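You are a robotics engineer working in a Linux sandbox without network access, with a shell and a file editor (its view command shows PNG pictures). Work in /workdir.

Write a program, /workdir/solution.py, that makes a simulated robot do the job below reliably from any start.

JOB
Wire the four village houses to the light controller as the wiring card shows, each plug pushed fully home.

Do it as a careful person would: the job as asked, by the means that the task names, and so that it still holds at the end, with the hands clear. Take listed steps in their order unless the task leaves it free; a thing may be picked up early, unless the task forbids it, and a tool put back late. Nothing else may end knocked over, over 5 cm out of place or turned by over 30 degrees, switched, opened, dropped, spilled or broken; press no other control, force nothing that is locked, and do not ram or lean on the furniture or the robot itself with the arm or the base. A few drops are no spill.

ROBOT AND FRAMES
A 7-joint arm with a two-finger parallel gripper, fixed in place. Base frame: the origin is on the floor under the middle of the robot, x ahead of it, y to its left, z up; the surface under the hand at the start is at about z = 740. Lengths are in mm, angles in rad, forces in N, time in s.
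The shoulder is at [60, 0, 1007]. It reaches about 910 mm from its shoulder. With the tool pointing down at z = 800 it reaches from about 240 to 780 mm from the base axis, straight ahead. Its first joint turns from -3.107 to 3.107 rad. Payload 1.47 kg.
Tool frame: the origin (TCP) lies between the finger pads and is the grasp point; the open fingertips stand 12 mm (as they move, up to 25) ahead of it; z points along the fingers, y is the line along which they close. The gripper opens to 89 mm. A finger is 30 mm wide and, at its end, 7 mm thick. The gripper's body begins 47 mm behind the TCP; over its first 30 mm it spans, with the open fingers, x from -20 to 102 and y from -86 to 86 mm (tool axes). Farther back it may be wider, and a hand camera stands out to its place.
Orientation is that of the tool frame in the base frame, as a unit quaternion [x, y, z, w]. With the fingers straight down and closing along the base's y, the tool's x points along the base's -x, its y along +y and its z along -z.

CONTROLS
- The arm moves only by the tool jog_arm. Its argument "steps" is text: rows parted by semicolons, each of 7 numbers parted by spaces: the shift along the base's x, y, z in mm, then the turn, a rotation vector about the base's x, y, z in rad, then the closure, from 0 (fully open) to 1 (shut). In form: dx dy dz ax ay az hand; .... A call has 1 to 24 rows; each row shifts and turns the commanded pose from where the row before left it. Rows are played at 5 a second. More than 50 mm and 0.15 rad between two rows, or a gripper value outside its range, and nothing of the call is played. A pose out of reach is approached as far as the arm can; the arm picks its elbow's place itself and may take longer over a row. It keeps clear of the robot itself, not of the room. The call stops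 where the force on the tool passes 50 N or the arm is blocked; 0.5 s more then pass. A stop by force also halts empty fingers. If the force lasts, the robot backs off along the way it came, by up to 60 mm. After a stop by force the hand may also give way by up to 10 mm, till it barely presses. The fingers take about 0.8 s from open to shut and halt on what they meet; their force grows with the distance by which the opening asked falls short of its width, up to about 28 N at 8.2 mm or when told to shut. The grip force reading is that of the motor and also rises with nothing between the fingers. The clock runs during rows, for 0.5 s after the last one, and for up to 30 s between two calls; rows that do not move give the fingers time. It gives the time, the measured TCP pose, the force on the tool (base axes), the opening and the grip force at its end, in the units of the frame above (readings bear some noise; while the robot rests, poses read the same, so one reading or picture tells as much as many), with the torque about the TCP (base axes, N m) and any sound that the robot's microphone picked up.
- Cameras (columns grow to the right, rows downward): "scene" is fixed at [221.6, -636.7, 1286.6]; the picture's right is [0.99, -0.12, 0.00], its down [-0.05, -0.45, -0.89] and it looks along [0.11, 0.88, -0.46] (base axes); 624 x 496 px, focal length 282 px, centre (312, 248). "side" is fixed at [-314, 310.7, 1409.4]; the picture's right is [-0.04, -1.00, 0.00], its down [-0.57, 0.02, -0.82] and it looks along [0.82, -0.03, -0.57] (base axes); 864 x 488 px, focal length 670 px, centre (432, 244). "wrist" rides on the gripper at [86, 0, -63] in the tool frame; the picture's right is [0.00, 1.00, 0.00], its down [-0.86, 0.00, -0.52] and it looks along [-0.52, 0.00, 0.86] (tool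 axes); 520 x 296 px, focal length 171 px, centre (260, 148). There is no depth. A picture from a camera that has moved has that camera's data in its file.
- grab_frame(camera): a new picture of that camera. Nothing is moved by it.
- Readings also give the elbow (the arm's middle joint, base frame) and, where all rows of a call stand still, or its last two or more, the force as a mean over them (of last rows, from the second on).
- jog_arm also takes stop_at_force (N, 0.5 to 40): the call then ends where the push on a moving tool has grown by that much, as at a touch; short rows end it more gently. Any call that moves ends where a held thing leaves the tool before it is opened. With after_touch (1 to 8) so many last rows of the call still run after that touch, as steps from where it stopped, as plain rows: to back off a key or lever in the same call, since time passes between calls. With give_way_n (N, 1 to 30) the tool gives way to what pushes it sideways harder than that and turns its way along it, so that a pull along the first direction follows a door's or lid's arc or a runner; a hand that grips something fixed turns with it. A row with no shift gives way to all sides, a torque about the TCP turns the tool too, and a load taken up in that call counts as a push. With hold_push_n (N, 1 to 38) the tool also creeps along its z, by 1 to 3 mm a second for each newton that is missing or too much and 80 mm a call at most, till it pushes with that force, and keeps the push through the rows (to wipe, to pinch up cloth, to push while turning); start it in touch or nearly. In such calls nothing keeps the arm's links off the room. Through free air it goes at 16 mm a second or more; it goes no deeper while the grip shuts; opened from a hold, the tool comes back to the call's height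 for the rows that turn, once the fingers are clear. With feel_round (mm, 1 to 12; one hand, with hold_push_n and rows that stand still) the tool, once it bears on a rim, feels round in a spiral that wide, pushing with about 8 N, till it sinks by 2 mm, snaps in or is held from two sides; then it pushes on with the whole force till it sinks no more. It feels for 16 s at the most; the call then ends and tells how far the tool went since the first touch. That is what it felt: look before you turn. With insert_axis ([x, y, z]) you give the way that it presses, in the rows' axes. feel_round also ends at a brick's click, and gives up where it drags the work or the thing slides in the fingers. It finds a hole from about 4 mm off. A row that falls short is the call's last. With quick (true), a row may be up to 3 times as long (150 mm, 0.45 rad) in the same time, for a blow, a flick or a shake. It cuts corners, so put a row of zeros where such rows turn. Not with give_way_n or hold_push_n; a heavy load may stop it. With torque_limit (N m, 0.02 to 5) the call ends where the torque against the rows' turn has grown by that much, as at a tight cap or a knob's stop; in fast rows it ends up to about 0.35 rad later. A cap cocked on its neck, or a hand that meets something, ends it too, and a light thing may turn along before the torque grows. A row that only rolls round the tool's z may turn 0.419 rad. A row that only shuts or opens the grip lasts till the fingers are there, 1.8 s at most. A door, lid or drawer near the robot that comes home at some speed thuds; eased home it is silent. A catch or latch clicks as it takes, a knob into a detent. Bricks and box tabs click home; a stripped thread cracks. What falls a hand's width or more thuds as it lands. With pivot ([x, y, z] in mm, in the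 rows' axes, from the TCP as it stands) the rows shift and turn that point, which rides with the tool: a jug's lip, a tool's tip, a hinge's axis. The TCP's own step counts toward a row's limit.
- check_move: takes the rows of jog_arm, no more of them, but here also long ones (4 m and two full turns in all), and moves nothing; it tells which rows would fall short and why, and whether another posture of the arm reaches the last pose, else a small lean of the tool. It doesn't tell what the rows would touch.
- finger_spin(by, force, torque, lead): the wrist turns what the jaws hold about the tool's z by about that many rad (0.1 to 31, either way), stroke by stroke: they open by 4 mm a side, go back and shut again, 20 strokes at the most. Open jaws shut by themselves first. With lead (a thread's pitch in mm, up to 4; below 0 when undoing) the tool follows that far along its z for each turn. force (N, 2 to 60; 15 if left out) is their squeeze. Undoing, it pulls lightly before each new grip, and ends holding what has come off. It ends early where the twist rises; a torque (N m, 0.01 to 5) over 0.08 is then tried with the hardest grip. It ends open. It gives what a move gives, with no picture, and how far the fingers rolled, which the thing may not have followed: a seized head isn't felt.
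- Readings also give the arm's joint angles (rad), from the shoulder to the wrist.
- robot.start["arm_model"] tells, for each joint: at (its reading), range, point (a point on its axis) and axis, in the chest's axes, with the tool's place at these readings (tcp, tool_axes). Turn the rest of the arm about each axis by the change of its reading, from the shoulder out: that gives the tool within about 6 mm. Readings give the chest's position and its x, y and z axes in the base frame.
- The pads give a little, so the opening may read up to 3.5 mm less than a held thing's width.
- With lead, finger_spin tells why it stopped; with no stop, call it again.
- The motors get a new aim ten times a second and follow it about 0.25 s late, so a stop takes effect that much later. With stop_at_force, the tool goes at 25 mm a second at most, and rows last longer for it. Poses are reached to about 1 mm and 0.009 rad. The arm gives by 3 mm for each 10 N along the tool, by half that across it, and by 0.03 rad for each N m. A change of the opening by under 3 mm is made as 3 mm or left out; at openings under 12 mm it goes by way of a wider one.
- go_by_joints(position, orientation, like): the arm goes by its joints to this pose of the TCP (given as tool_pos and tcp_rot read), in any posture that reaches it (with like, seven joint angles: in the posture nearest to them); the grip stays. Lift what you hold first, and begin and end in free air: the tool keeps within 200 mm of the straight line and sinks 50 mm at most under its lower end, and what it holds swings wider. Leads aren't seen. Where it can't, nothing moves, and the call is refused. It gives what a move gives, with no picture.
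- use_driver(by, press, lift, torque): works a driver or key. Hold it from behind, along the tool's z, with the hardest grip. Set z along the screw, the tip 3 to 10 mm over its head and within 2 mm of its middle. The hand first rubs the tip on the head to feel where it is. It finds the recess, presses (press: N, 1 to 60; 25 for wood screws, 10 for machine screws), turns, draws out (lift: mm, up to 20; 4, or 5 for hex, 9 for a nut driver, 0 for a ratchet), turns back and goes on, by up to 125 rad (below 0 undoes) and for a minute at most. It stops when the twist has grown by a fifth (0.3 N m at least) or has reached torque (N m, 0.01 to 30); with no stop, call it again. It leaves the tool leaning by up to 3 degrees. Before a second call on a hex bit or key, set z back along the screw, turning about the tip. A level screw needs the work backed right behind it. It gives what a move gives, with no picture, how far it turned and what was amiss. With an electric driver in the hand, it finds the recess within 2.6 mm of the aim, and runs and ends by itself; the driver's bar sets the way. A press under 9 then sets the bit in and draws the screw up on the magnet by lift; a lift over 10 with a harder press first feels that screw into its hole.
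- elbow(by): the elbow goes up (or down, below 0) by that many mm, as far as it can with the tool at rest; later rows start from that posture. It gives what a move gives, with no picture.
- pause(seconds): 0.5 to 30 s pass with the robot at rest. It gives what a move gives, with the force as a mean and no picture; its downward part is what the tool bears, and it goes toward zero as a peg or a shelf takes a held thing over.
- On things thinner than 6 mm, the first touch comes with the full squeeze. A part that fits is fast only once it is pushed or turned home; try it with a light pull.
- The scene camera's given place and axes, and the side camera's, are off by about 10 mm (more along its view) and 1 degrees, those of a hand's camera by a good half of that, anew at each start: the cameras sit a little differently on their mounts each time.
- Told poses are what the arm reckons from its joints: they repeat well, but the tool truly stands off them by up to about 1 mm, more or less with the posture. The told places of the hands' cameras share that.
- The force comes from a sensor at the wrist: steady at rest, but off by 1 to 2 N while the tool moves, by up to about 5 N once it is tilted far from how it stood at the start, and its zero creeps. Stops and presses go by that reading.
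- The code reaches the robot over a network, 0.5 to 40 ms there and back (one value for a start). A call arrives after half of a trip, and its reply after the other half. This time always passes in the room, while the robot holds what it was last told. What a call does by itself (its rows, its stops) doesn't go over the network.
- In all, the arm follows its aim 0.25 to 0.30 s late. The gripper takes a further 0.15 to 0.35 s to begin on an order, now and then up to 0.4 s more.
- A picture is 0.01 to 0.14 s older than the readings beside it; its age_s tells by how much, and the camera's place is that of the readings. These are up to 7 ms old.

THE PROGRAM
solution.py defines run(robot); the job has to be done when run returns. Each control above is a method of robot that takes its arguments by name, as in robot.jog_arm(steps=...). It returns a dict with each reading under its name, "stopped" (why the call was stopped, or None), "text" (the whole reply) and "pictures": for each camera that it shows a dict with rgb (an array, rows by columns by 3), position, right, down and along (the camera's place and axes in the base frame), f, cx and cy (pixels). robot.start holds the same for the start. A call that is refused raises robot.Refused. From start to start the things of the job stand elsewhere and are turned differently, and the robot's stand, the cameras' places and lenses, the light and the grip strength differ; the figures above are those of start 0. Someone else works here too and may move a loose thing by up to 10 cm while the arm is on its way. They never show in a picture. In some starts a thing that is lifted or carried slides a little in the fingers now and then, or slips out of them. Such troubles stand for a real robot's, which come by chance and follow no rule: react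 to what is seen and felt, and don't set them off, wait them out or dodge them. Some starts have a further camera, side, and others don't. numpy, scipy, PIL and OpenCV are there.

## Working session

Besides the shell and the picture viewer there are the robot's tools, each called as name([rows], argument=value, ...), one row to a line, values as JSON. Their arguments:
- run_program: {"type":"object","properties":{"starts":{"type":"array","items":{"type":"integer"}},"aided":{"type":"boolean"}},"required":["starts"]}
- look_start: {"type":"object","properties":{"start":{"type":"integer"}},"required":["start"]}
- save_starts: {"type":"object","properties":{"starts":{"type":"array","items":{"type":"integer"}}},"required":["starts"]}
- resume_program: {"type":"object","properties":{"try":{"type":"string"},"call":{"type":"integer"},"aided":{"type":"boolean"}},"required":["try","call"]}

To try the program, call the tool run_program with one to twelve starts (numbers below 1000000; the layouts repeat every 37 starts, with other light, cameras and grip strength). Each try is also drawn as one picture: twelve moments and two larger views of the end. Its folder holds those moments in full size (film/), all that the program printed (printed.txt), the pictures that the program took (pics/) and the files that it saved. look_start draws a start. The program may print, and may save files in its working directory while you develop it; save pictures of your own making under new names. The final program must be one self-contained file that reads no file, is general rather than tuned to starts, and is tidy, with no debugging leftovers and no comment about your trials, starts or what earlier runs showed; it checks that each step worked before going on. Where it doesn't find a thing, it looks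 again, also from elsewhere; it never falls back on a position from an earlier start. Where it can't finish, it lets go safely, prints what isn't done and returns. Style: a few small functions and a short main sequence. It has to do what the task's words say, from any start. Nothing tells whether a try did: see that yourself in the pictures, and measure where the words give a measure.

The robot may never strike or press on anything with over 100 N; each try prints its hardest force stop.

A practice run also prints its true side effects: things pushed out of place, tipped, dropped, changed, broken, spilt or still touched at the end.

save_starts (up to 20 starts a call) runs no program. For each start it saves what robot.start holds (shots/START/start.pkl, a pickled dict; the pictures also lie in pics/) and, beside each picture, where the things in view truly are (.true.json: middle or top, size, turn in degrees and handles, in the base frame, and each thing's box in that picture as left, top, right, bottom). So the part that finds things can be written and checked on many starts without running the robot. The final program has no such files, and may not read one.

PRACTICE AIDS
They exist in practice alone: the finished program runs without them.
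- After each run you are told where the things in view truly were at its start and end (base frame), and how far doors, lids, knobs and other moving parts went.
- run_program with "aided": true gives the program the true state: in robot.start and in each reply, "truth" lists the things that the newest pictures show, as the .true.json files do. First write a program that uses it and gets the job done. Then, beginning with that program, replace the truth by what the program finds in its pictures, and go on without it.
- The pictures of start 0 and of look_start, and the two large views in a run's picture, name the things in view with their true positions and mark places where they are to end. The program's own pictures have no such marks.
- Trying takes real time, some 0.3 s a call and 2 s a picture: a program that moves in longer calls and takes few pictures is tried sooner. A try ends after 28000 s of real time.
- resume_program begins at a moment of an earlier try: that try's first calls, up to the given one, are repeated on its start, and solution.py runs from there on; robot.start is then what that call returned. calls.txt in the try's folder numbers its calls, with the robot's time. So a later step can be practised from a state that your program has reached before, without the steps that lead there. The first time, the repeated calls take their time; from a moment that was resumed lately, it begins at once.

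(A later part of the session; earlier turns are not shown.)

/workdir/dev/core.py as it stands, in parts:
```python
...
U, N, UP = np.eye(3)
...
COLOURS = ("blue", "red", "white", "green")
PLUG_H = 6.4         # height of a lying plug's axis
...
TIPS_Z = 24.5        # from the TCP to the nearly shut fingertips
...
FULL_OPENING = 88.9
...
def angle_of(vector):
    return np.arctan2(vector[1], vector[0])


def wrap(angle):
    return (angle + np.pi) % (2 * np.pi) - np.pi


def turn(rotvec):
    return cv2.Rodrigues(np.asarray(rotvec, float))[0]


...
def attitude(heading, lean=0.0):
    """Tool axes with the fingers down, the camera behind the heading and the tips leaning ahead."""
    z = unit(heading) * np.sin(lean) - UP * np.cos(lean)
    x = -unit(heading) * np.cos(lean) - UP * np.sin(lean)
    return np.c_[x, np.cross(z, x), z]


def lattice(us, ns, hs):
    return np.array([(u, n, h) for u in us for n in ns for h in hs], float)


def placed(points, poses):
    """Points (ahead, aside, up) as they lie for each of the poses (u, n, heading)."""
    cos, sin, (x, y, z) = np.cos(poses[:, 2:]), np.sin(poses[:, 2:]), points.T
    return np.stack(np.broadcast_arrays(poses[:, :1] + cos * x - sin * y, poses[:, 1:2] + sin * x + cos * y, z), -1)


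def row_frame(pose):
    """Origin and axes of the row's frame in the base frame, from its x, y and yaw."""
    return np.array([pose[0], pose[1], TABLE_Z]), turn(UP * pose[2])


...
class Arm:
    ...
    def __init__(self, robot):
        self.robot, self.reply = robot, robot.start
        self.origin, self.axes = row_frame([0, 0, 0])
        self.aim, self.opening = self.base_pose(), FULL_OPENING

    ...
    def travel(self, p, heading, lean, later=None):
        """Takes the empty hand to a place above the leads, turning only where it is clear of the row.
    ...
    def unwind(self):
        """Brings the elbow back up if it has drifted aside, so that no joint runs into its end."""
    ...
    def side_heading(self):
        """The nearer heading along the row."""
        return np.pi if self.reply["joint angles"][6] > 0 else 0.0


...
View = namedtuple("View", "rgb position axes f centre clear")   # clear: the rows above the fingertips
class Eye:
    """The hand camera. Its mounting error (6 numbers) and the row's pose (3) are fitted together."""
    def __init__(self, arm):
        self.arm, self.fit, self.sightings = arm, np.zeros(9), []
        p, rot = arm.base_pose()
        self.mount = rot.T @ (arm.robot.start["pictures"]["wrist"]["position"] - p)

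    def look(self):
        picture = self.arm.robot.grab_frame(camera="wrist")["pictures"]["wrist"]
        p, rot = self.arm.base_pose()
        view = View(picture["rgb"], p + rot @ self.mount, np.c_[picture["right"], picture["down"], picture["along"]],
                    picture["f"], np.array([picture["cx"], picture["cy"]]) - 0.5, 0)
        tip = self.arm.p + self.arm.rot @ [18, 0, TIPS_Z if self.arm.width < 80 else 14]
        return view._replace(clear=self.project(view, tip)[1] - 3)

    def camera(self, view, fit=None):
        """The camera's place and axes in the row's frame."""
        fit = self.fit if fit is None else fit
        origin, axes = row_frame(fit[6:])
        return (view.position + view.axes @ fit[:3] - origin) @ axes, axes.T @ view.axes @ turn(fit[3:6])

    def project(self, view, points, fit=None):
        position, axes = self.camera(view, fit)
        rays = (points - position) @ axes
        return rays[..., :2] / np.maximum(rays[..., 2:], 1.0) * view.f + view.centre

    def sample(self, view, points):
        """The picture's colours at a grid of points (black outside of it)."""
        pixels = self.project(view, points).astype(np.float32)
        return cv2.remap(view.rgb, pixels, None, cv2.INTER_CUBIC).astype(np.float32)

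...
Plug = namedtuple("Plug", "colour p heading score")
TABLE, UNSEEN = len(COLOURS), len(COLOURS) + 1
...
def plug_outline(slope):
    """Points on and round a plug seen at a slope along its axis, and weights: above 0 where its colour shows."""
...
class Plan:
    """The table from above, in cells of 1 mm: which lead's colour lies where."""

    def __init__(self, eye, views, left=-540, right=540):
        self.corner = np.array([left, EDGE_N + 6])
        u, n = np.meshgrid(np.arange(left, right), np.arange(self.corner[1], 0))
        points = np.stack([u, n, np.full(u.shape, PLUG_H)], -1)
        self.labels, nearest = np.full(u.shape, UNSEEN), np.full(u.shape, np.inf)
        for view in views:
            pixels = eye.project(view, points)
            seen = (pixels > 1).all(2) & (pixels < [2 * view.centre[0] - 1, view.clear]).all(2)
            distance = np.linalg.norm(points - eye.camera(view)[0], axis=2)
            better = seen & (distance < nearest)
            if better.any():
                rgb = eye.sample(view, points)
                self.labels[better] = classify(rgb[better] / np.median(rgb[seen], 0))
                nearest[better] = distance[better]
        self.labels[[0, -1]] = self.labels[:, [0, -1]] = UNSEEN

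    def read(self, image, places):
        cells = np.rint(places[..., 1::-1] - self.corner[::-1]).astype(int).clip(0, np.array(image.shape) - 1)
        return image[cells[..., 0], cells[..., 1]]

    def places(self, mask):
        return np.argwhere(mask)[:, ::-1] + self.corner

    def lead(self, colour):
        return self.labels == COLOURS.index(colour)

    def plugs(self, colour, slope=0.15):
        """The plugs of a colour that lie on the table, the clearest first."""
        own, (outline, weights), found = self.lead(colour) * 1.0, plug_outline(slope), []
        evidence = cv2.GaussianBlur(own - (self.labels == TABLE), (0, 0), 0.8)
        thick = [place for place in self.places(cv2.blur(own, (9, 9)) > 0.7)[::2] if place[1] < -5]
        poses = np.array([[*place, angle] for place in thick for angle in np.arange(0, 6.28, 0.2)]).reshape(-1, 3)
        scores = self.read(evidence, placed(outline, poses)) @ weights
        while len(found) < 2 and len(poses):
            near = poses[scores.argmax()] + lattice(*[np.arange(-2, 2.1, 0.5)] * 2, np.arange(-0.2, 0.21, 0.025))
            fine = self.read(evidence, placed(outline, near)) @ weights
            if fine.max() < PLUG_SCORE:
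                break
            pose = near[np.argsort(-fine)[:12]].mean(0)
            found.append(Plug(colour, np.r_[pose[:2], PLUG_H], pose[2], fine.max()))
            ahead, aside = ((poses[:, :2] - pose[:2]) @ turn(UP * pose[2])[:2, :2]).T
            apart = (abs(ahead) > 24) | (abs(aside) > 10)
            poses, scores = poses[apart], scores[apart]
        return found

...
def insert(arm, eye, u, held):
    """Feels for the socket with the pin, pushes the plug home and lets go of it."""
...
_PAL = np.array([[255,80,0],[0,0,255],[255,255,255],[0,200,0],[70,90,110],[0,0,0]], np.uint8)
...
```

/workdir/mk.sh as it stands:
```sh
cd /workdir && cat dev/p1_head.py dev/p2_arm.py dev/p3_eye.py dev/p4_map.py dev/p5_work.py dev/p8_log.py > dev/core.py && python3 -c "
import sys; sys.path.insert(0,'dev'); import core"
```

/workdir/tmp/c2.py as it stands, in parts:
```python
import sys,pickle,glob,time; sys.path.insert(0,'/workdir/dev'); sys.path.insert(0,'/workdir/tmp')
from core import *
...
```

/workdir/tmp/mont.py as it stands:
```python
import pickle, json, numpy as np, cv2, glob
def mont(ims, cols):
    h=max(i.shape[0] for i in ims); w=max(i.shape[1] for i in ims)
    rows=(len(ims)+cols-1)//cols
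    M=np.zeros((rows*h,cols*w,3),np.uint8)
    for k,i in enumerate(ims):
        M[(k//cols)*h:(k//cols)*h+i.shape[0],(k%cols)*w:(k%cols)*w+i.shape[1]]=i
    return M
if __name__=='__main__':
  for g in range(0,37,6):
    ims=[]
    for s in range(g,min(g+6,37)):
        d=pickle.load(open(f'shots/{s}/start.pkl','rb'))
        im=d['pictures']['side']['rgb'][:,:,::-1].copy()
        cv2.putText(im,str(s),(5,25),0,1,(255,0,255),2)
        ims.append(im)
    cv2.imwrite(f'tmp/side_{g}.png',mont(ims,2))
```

View /workdir/tmp/a.png

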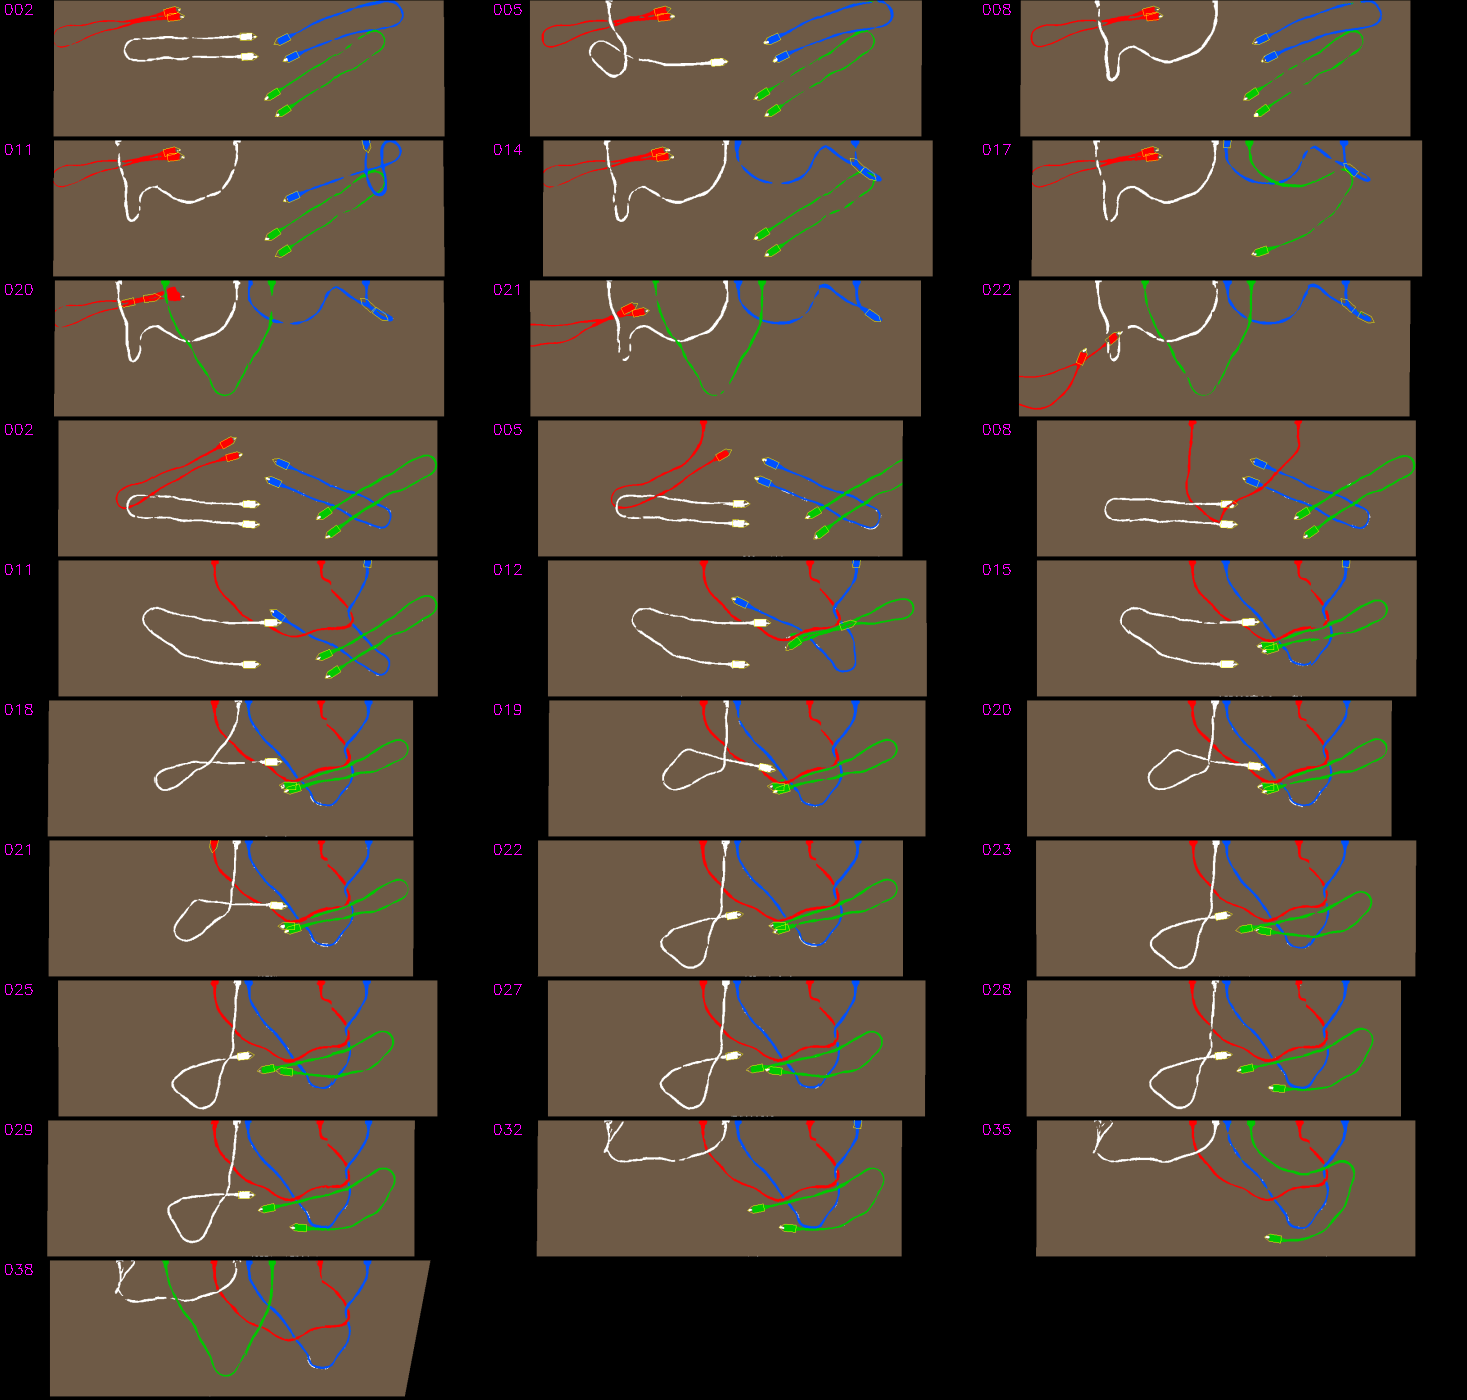

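```bash
cd /workdir && cat runs/016_start90/pics/$(ls runs/016_start90/pics | grep wrist.json | sed -n 12p); echo; cat > tmp/ds.py <<'E'
"""surveys of earlier runs, with the true plug places in the row's frame"""
import sys,pickle,glob,json,os,numpy as np,cv2
sys.path.insert(0,'/workdir/dev')
import core
from core import *
def load(run):
    d=f'/workdir/runs/{run}'
    fit=pickle.load(open(d+'/final.pkl','rb'))[0]; L=pickle.load(open(d+'/calls.pkl','rb'))
    eye=Eye.__new__(Eye); eye.fit=fit; o,ax=row_frame(fit[6:])
    fs=sorted(glob.glob(d+'/pics/*_wrist.png'),key=lambda f:int(os.path.basename(f).split('_')[0]))[1:]
    grabs=[]; last=None
    for n,kw,r in L:
        if n=='grab_frame': grabs.append((r,last))
        elif isinstance(r,dict): last=r
    assert len(fs)==len(grabs),(len(fs),len(grabs))
    out=[];cur=[]
    for f,(g,last) in zip(fs,grabs):
        j=json.load(open(f[:-3]+'json'))
        v=View(cv2.imread(f)[:,:,::-1].copy(),np.array(j['position']),np.c_[j['right'],j['down'],j['along']],j['f'],np.array([j['cx'],j['cy']])-.5,0)
        rot=ax.T@Rotation.from_quat(last['tcp_rot']).as_matrix(); p=(np.array(last['tool_pos'])-o)@ax
        v=v._replace(clear=eye.project(v,p+rot@[18,0,TIPS_Z if last['grip_width']<80 else 14])[1]-3)
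        tr=[(t['name'].split()[0],(np.array(t['centre'])-o)@ax) for t in g.get('truth',[]) if t['name'].endswith('plug')]
        c=eye.camera(v)[0]
        if abs(c[2]-280)<25 and abs(c[1]+150)<20 and last['grip_width']>80 and abs(v.axes[2,2])>.9:
            cur.append((v,tr))
            if len(cur)==4:
                T=[]
                for _,tr in cur:
                    for c,p in tr:
                        if not any(c==c2 and np.linalg.norm(p-p2)<4 for c2,p2 in T): T.append((c,p))
                out.append(([x[0] for x in cur],T)); cur=[]
        else: cur=[]
    return eye,out
if __name__=='__main__':
    D=[]
    for run in sorted(os.listdir('/workdir/runs')):
        if run[:3] in sys.argv[1:]:
            eye,S=load(run); D+=[(run,k,eye.fit,[tuple(v) for v in vs],T) for k,(vs,T) in enumerate(S)]
    pickle.dump(D,open('/workdir/tmp/ds.pkl','wb')); print(len(D))
E
python3 tmp/ds.py 015 016
cat > tmp/ev.py <<'E'
import sys,pickle,numpy as np,cv2
sys.path.insert(0,'/workdir/dev'); sys.path.insert(0,'/workdir/tmp')
import core
from core import *
from mont import mont
from multiprocessing import Pool
cv2.setNumThreads(1)
D=pickle.load(open('/workdir/tmp/ds.pkl','rb'))
def one(i):
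    run,k,fit,vs,T=D[i]; eye=Eye.__new__(Eye); eye.fit=fit; vs=[View(*v) for v in vs]
    plan=Plan(eye,vs); res=[]
    for c in COLOURS:
        tr=[p for c2,p in T if c2==c and 0<p[2]<25 and p[1]>-305]
        if not tr: continue
        f=plan.plugs(c)
        for p in tr:
            m=[q for q in f[:len(tr)] if np.linalg.norm((q.p-p)[:2])<6]
            s=m[0].score if m else 0
            crop=None
            if s<0.72:
                v=min(vs,key=lambda v:np.linalg.norm(eye.camera(v)[0]-p))
                pts=np.r_[p[:2],PLUG_H]+np.arange(-35,35,.5)[None,:,None]*U+np.arange(35,-35,-.5)[:,None,None]*N
                crop=np.vstack([eye.sample(v,pts).clip(0,255).astype(np.uint8)[:,:,::-1],core._PAL[plan.read(plan.labels,pts)]]).copy()
                cv2.putText(crop,'%s/%d %.2f'%(run[9:],k,s),(2,152),0,.4,(0,255,255),1)
            res.append((run,k,c,s,crop))
    return res
if __name__=='__main__':
    R=sum(Pool(2).map(one,range(len(D))),[])
    s=np.array([r[3] for r in R]); print(len(s),'missed',(s==0).sum(),'low',((s>0)&(s<.72)).sum(),'mean',s.mean().round(3))
    ims=[r[4] for r in sorted(R,key=lambda r:r[3]) if r[4] is not None][:40]
    cv2.imwrite('/workdir/tmp/a.png',mont(ims,10))
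E
time python3 tmp/ev.py
```

```text
{"position": [260.0, 500.8, 1020.3], "right": [-0.7052, -0.709, 0.0011], "down": [-0.688, 0.6847, 0.2405], "along": [-0.1713, 0.1689, -0.9706], "f": 170.9, "cx": 260.0, "cy": 148.0, "age_s": 0.018}
189
650 missed 34 low 39 mean 0.819
real	1m31.556s
user	2m22.963s
sys	0m16.908s
```

View /workdir/tmp/a.png

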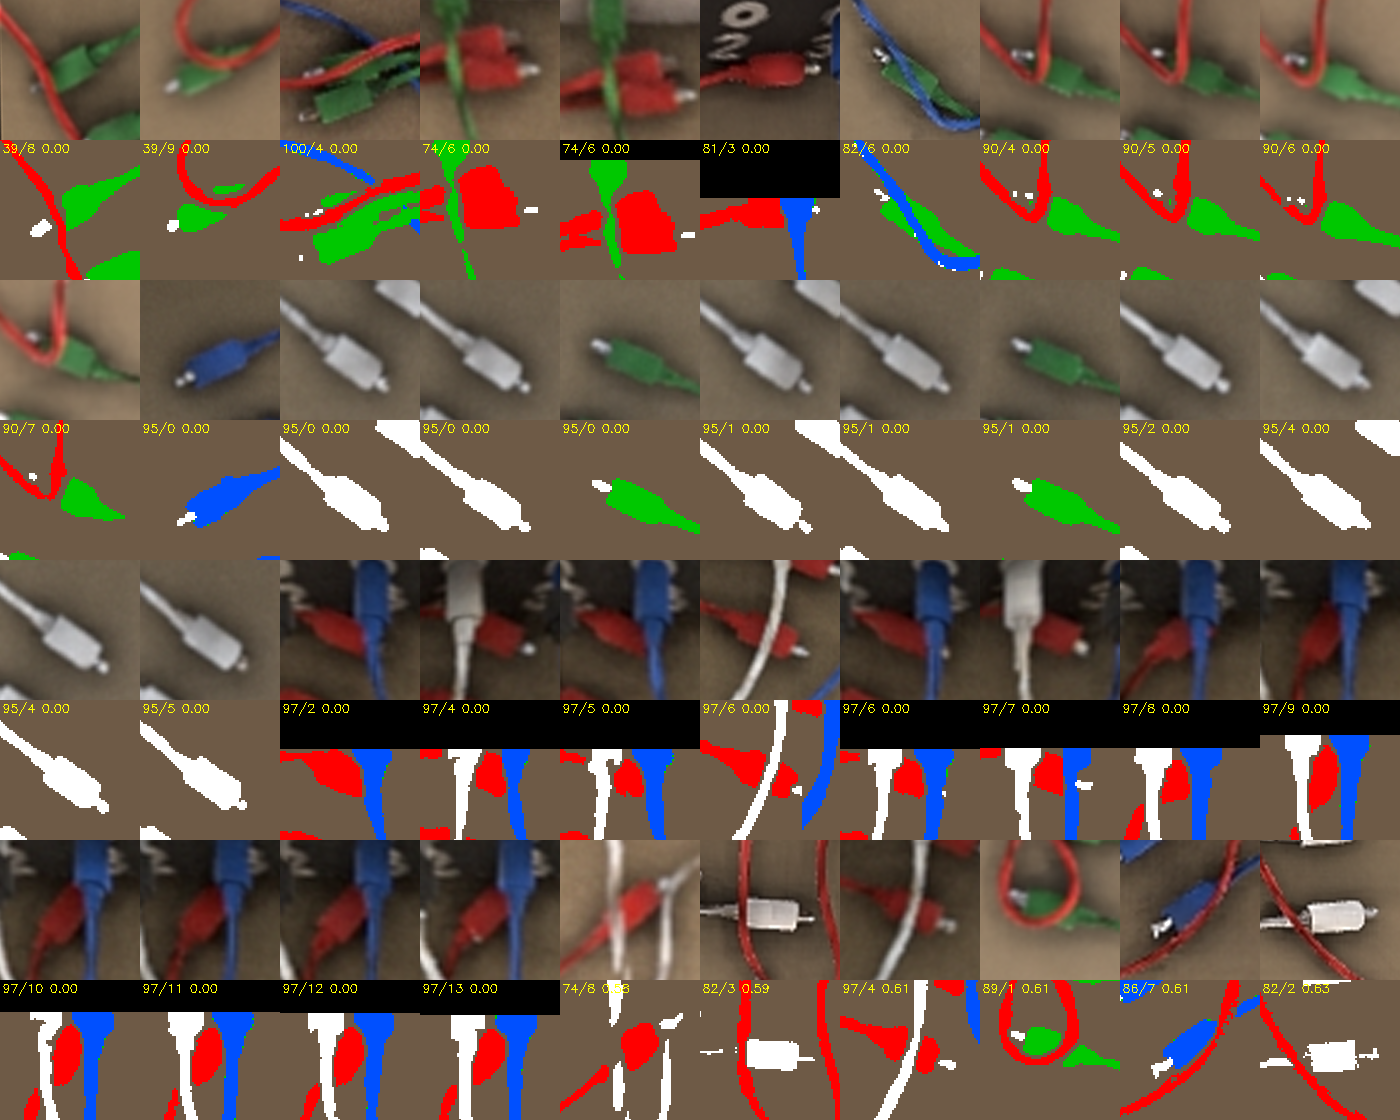

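```bash
cd /workdir && for r in runs/016_*; do echo -n "$r "; grep "^gripped" $r/log.txt | awk '{printf "%s ", $NF}' | cut -c1-24; done; python3 - <<'E'
import pickle,glob,numpy as np
for d in sorted(glob.glob('runs/01[56]*')):
    L=pickle.load(open(d+'/calls.pkl','rb')); prev=None; texts=set()
    for i,(n,kw,r) in enumerate(L):
        if not isinstance(r,dict): print(d,'refused',r[:80]); continue
        for line in r['text'].split('\n'):
            if ':' not in line or 'sound' in line or 'hear' in line or 'out of reach' in line: texts.add(line[:70])
        if 'tool_pos' not in r: continue
        cur={}
        for t in r.get('truth',[]):
            if t['name'].endswith('lead'): cur[t['name']]=np.array(t['centre'])
        if prev and r['grasp_force']<5 and prev[1]['grasp_force']<5 and min(r['tool_pos'][2],prev[1]['tool_pos'][2])>835:
            for k in cur:
                if k in prev[0] and np.linalg.norm(cur[k]-prev[0][k])>15: print(d,i+1,r['t'],k,prev[0][k],cur[k])
        prev=(cur,r)
    print(d[9:],sorted(texts))
E
```

```text
runs/016_start100 28.00 28.10 27.40 27.40 
runs/016_start74 27.50 27.60 27.90 27.50 
runs/016_start77 24.70 24.90 25.20 24.30 
runs/016_start79 27.60 27.70 27.80 28.10 
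runs/016_start81 28.30 28.10 28.20 28.10 
runs/016_start82 27.70 27.70 28.30 27.70 
runs/016_start86 27.60 27.90 28.10 27.80 
runs/016_start89 28.10 28.00 27.90 28.00 
runs/016_start90 28.10 28.00 28.30 28.10 
runs/016_start95 27.90 27.70 28.20 28.00 
runs/016_start97 27.70 27.80 27.60 27.10 
runs/016_start99 28.40 27.60 27.90 28.20 
runs/015_start39 353 500.8 red lead [532. 210. 810.] [499. 173. 794.]
runs/015_start39 354 504.0 red lead [499. 173. 794.] [482. 156. 763.]
runs/015_start39 377 547.9 blue lead [542. 130. 799.] [545.  93. 756.]
start39 ['heard: snap', 'out of reach, approached as far as the arm can: row 1', 'taken']
start57 ['heard: snap', 'out of reach, approached as far as the arm can: row 1', 'taken']
start100 ['heard: snap', 'out of reach, approached as far as the arm can: row 1', 'out of reach, approached as far as the arm can: row 12 (row 12: the ar', 'out of reach, approached as far as the arm can: row 5 (row 5: the arm ', 'taken']
start74 ['heard: snap', 'out of reach, approached as far as the arm can: row 1', 'taken']
start77 ['heard: snap', 'out of reach, approached as far as the arm can: row 1', 'taken']
start79 ['heard: snap', 'out of reach, approached as far as the arm can: row 1', 'taken']
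start81 ['heard: snap', 'out of reach, approached as far as the arm can: row 1', 'taken']
runs/016_start82 130 207.6 red lead [385. 297. 794.] [376. 308. 818.]
runs/016_start82 133 210.3 red lead [374. 301. 821.] [400. 290. 762.]
runs/016_start82 418 623.4 white lead [332. 288. 796.] [306. 294. 762.]
start82 ['heard: snap', 'out of reach, approached as far as the arm can: row 1', 'out of reach, approached as far as the arm can: row 13 (row 13: the ar', 'taken']
start86 ['heard: snap', 'out of reach, approached as far as the arm can: row 1', 'taken']
start89 ['heard: snap', 'out of reach, approached as far as the arm can: row 1', 'out of reach, approached as far as the arm can: row 12 (row 12: the ar', 'out of reach, approached as far as the arm can: row 5 (row 5: the arm ', 'taken']
start90 ['heard: snap', 'out of reach, approached as far as the arm can: row 1', 'out of reach, approached as far as the arm can: row 4 (row 4: the arm ', 'out of reach, approached as far as the arm can: row 5 (row 5: the arm ', 'out of reach, approached as far as the arm can: row 7 (row 7: the arm ', 'taken']
start95 ['heard: snap', 'out of reach, approached as far as the arm can: row 1', 'out of reach, approached as far as the arm can: row 13 (row 13: the ar', 'out of reach, approached as far as the arm can: row 5 (row 5: the arm ', 'taken']
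runs/016_start97 486 698.0 red lead [527. 111. 781.] [512. 111. 765.]
start97 ['heard: snap', 'out of reach, approached as far as the arm can: row 1', 'taken']
runs/016_start99 245 358.1 white lead [174. 351. 761.] [146. 350. 699.]
runs/016_start99 266 390.4 white lead [162. 355. 756.] [143. 351. 699.]
runs/016_start99 287 425.5 white lead [170. 365. 767.] [140. 353. 700.]
runs/016_start99 308 459.8 white lead [165. 364. 766.] [138. 358. 702.]
runs/016_start99 432 658.2 white lead [150. 357. 745.] [141. 355. 703.]
runs/016_start99 453 693.0 white lead [166. 364. 767.] [139. 356. 701.]
runs/016_start99 495 760.7 white lead [166. 364. 766.] [139. 356. 701.]
runs/016_start99 519 801.5 white lead [164. 365. 769.] [137. 358. 701.]
runs/016_start99 560 865.5 white lead [153. 359. 754.] [141. 353. 703.]
start99 ['heard: snap', 'heard: thud', 'out of reach, approached as far as the arm can: row 1', 'taken']
```

```bash
cd /workdir && python3 - <<'E'
import pickle,glob,numpy as np,sys
sys.path.insert(0,'dev')
from core import *
np.set_printoptions(precision=1,suppress=True)
for d in sorted(glob.glob('runs/016*')):
    L=pickle.load(open(d+'/calls.pkl','rb')); o,ax=row_frame(pickle.load(open(d+'/final.pkl','rb'))[0][6:]); k=0
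    for i,(n,kw,r) in enumerate(L):
        if n=='jog_arm' and 'out of reach' in r['text']:
            k+=1
            if k>2: continue
            rot=ax.T@Rotation.from_quat(r['tcp_rot']).as_matrix()
            print(d[9:],i+1,r['t'],(r['tool_pos']-o)@ax,'hd %.1f'%wrap(angle_of(rot[:,1])-np.pi/2),np.array(r['joint angles']),[l[50:190] for l in r['text'].split('\n') if 'out of reach' in l])
    if k>2: print('  total',k)
E
```

```text
start100 74 97.8 [ 332.2 -152.4  192.9] hd 0.0 [-0.   1.1  0.1  0.4  0.1  1.8 -2.3] ['w 5 (row 5: the arm is stretched; short by 31.0 mm and 0.0 rad)']
start100 254 347.5 [ 330.2 -151.7  193.7] hd -0.0 [-0.1  1.1  0.3  0.4 -0.1  1.8 -2.3] ['w 5 (row 5: the arm is stretched; short by 32.0 mm and 0.0 rad)']
  total 9
start82 100 156.8 [-341.9 -149.9  186.8] hd 3.0 [ 2.3  0.4 -0.9  1.8  0.1  1.3  2.3] ["w 13 (row 13: the arm would meet the robot's body; short by 24.0 mm and 0.122 rad)"]
start89 239 337.9 [ 328.5 -151.9  193.4] hd -0.0 [-0.1  1.1 -0.2  0.4  0.4  1.9 -2.5] ['w 5 (row 5: the arm is stretched; short by 34.0 mm and 0.0 rad)']
start89 275 388.9 [ 325.9 -152.5  192.4] hd -0.0 [-0.1  1.2 -0.2  0.3  0.4  1.9 -2.4] ['w 5 (row 5: the arm is stretched; short by 37.0 mm and 0.0 rad)']
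  total 3
start90 74 100.8 [ 330.2 -149.8  193.3] hd 0.0 [-0.1  1.1  0.3  0.4 -0.   1.8 -2.3] ['w 5 (row 5: the arm is stretched; short by 33.0 mm and 0.0 rad)']
start90 152 209.7 [ 329.2 -149.5  193.5] hd -0.0 [-0.1  1.1  0.3  0.4 -0.1  1.8 -2.3] ['w 5 (row 5: the arm is stretched; short by 35.0 mm and 0.0 rad)']
  total 6
start95 144 196.2 [ 336.9 -150.2  193.4] hd -0.0 [-0.   1.1  0.2  0.4  0.1  1.8 -2.3] ['w 5 (row 5: the arm is stretched; short by 27.0 mm and 0.0 rad)']
start95 302 422.8 [ 336.3 -150.4  193.4] hd -0.0 [ 0.   1.1 -0.1  0.4  0.3  1.8 -2.3] ['w 5 (row 5: the arm is stretched; short by 26.0 mm and 0.0 rad)']
  total 3
```

```bash
cd /workdir && cp -r dev dev_v016 && python3 - <<'E'
s=open('dev/p4_map.py').read()
s=s.replace('''    def __init__(self, eye, views, left=-540, right=540):''','''    def __init__(self, eye, views, left=-540, right=540, height=PLUG_H):''')
s=s.replace("np.full(u.shape, PLUG_H)], -1)","np.full(u.shape, height)], -1)")
a=s.index("    def plugs(self"); 
s=s[:a]+'''    def evidence(self, colour):
        """1 where a lead shows, -1 on the bare table, 0 where it may be hidden."""
        return cv2.GaussianBlur(self.lead(colour) * 1.0 - (self.labels == TABLE), (0, 0), 0.8)

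    def plugs(self, colour, slope=0.15):
        """What may be plugs of a colour, whole or half hidden, the clearest first."""
        evidence, (outline, weights), found = self.evidence(colour), plug_outline(slope), []
        thick = self.places(cv2.blur(self.lead(colour) * 1.0, (9, 9)) > 0.7)[::2]
        poses = np.array([[*place, angle] for place in thick for angle in np.arange(0, 6.28, 0.2)]).reshape(-1, 3)
        scores = self.read(evidence, placed(outline, poses)) @ weights
        while len(found) < 4 and len(poses):
            near = poses[scores.argmax()] + lattice(*[np.arange(-2, 2.1, 0.5)] * 2, np.arange(-0.2, 0.21, 0.025))
            fine = self.read(evidence, placed(outline, near)) @ weights
            pose = near[np.argsort(-fine)[:12]].mean(0)
            found.append(Plug(colour, np.r_[pose[:2], PLUG_H], pose[2], fine.max()))
            ahead, aside = ((poses[:, :2] - pose[:2]) @ turn(UP * pose[2])[:2, :2]).T
            apart = (abs(ahead) > 24) | (abs(aside) > 10)
            poses, scores = poses[apart], scores[apart]
        return found

    def crowding(self, poses, length, near):
        """For each pose, the share of the strips under the two fingers that leads take up."""
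        strips = lattice(np.arange(-length / 2, length / 2, 2), np.r_[-near:-21:-2, near:21:2], [0])
        return self.read(self.labels < TABLE, placed(strips, poses)).mean(1)

    def overhangs(self, colour):
        """The places where a lead runs over the table's front edge."""
        rim = self.lead(colour)[:14].astype(np.uint8)
        _, _, boxes, middles = cv2.connectedComponentsWithStats(cv2.morphologyEx(rim, cv2.MORPH_CLOSE, np.ones((3, 3))))
        return [middle + self.corner for box, middle in zip(boxes[1:], middles[1:]) if box[3] > 9]

    def follow(self, colour, start, length=260):
        """Places 4 mm apart along a lead from a place on it, going straight on where cables cross."""
        own = cv2.GaussianBlur(self.lead(colour) * 1.0, (0, 0), 1.5)
        others = cv2.dilate(((self.labels < TABLE) & ~self.lead(colour)).astype(np.uint8), np.ones((5, 5)))
        gain = np.maximum((3 * own).clip(0, 1.5) - 0.5, 0.8 * others - 0.5) - (self.labels == UNSEEN)
        bends = np.linspace(-0.45, 0.45, 7)
        tracks = lattice(start[:1], start[1:2], np.arange(0, 6.28, 0.15))[:, None]
        scores, best, top = np.zeros(len(tracks)), tracks[0], 0
        while len(tracks) and tracks.shape[1] * 4 < length:
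            parents = np.arange(len(tracks)).repeat(len(bends))
            headings = (tracks[:, -1, 2:] + bends).ravel()
            steps = np.c_[tracks[parents, -1, :2] + 4 * np.c_[np.cos(headings), np.sin(headings)], headings]
            scores = (scores[:, None] - 3 * bends ** 2).ravel() + self.read(gain, steps)
            order = np.argsort(-scores)
            keep = order[np.sort(np.unique(np.rint(steps[order] / [2.5, 2.5, 0.25]), axis=0, return_index=True)[1])][:400]
            keep = keep[scores[keep] > top - 5]
            tracks, scores = np.concatenate([tracks[parents[keep]], steps[keep, None]], 1), scores[keep]
            if len(keep) and scores[0] > top:
                best, top = tracks[0], scores[0]
        return best[:, :2]


def survey(arm, eye, again=False):
    """Maps the table from places along the row; a second look is taken from other places."""
    arm.opening = FULL_OPENING
    heading, views = arm.side_heading(), []
    for u in sorted((-360, -190, -20, 150, 320) if again else (-300, -100, 100, 300), reverse=bool(arm.p[0] > 0)):
        arm.travel(np.array([u, -150, 280]) - attitude(heading, -0.3) @ eye.mount, heading, -0.3)
        views.append(eye.look())
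        arm.unwind()
    return Plan(eye, views)
'''
open('dev/p4_map.py','w').write(s)
E
sh mk.sh; cat > tmp/tr.py <<'E'
import sys,pickle,numpy as np,cv2,time
sys.path.insert(0,'/workdir/dev'); sys.path.insert(0,'/workdir/tmp')
import core
from core import *
from mont import mont
def loadplan(f):
    p=Plan.__new__(Plan); p.labels,p.corner=pickle.load(open(f,'rb')); return p
if __name__=='__main__':
  ims=[]
  for a in sys.argv[1:]:
    r,k=a.split(':'); plan=loadplan(f'runs/{r}/{int(k):03d}_plan.pkl')
    im=np.ascontiguousarray(core._PAL[plan.labels]); t0=time.time(); s=''
    for c in COLOURS:
        for p in plan.plugs(c):
            s+=' %s(%.0f,%.0f|%.2f)'%(c[0],*p.p[:2],p.score)
            if p.p[1]>-12 or p.score<.3: continue
            t=plan.follow(c,p.p)
            cv2.polylines(im,[np.rint(t-plan.corner).astype(np.int32)],False,(0,255,255) if p.score>.68 else (255,0,255),1)
            cv2.circle(im,np.rint(t[-1]-plan.corner).astype(int).tolist(),4,(0,0,0),-1)
        for o in plan.overhangs(c): cv2.circle(im,np.rint(o-plan.corner).astype(int).tolist(),8,(0,255,255),2)
    print(a,s,'%.1fs'%(time.time()-t0))
    ims.append(cv2.copyMakeBorder(im[::-1,140:960],0,3,0,3,cv2.BORDER_CONSTANT))
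  cv2.imwrite('tmp/a.png',mont(ims,2))
E
python3 tmp/tr.py 016_start90:22 016_start90:33 016_start100:18 016_start100:21 016_start100:23 016_start74:20 015_start39:25 016_start99:17 016_start99:2 016_start97:23
```

```text
016_start90:22  b(179,-68|0.90) b(157,-30|0.73) b(200,-58|0.41) b(281,-13|0.38) r(-66,-1|0.56) r(171,-1|0.51) r(170,-33|0.31) r(150,-66|0.27) w(-14,-6|0.52) w(-194,-202|0.44) w(-176,-232|0.39) w(-276,1|0.37) g(16,-180|0.77) g(63,-6|0.57) g(100,-146|0.47) g(88,-125|0.39) 2.8s
016_start90:33  b(12,-4|0.57) b(279,0|0.55) b(58,-143|0.46) b(253,-94|0.45) r(-65,-6|0.56) r(168,-0|0.33) r(47,-149|0.31) r(33,-222|0.30) w(-275,-1|0.52) w(-13,1|0.49) w(-198,-192|0.35) w(-27,-81|0.34) g(7,-170|0.87) g(127,-132|0.58) g(63,-3|0.56) g(212,-158|0.45) 2.3s
016_start100:18  b(278,-1|0.56) b(12,-2|0.50) b(237,-92|0.41) b(96,-136|0.37) r(-64,-3|0.54) r(173,0|0.53) r(185,-155|0.43) r(9,-128|0.44) w(62,-138|0.76) w(-11,-4|0.42) w(-80,-140|0.33) w(-193,-180|0.15) g(114,-198|0.79) g(105,-192|0.70) g(138,-191|0.46) g(233,-146|0.42) 4.1s
016_start100:21  b(12,0|0.52) b(279,-2|0.51) b(93,-135|0.37) b(16,-36|0.31) r(-65,-1|0.54) r(173,1|0.51) r(173,-159|0.45) r(122,-182|0.42) w(74,-146|0.85) w(-14,1|0.50) w(-31,-142|0.31) w(-65,-183|0.34) g(114,-198|0.82) g(102,-192|0.65) g(136,-192|0.45) g(248,-142|0.38) 3.8s
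016_start100:23  b(275,0|0.56) b(12,1|0.52) b(233,-99|0.38) b(34,-77|0.39) r(-62,0|0.53) r(172,-0|0.53) r(108,-179|0.32) r(221,-143|0.34) w(-0,-169|0.85) w(-11,0|0.56) w(-32,-178|0.38) w(-147,-246|0.33) g(56,-198|0.88) g(98,-203|0.70) g(234,-154|0.47) g(98,-194|0.52) 3.1s
016_start74:20  b(279,-58|0.61) b(302,-75|0.60) b(273,0|0.54) b(323,-85|0.46) r(-254,-51|0.64) r(-208,-41|0.63) r(-154,-38|0.59) r(-162,-26|0.59) w(-15,1|0.46) w(-258,-99|0.42) w(-276,-6|0.40) w(-81,-127|0.39) g(64,-5|0.53) g(-173,-2|0.51) g(63,-89|0.41) g(-122,-143|0.27) 2.3s
015_start39:25  b(275,-2|0.55) b(11,0|0.53) b(259,-136|0.48) b(97,-114|0.45) r(-64,-2|0.58) r(172,-4|0.51) r(-64,-25|0.35) r(135,-133|0.25) w(-276,1|0.56) w(-13,-0|0.54) w(-171,-239|0.36) w(-38,-104|0.36) g(63,-1|0.55) g(20,-240|0.39) g(73,-85|0.39) g(126,-127|0.21) 2.1s
016_start99:17  b(274,-0|0.59) b(12,0|0.55) b(168,-226|0.41) b(254,-96|0.42) r(-65,0|0.57) r(171,1|0.54) r(-66,-22|0.38) r(68,-150|0.30) w(-277,-9|0.19) g(126,-208|0.90) g(124,-230|0.76) g(147,-215|0.44) g(143,-242|0.47) 1.9s
016_start99:2  b(185,-52|0.91) b(196,-11|0.85) b(218,-15|0.44) b(198,-3|0.51) r(-71,-146|0.87) r(-48,-183|0.89) r(-232,-259|0.36) w(-129,-289|0.84) w(-122,-223|0.83) w(-149,-302|0.46) w(-342,-305|0.37) g(125,-208|0.93) g(112,-250|0.93) 2.5s
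016_start97:23  b(16,-6|0.56) b(3,-82|0.51) b(67,-207|0.53) b(278,0|0.52) r(198,-214|0.81) r(222,-198|0.56) r(-1,-23|0.49) r(16,-142|0.36) w(-272,-1|0.52) w(-13,-4|0.42) w(-61,-202|0.39) w(-190,-128|0.35) g(-170,-1|0.55) g(66,-2|0.55) g(-18,-164|0.40) g(66,-24|0.37) 3.0s
```

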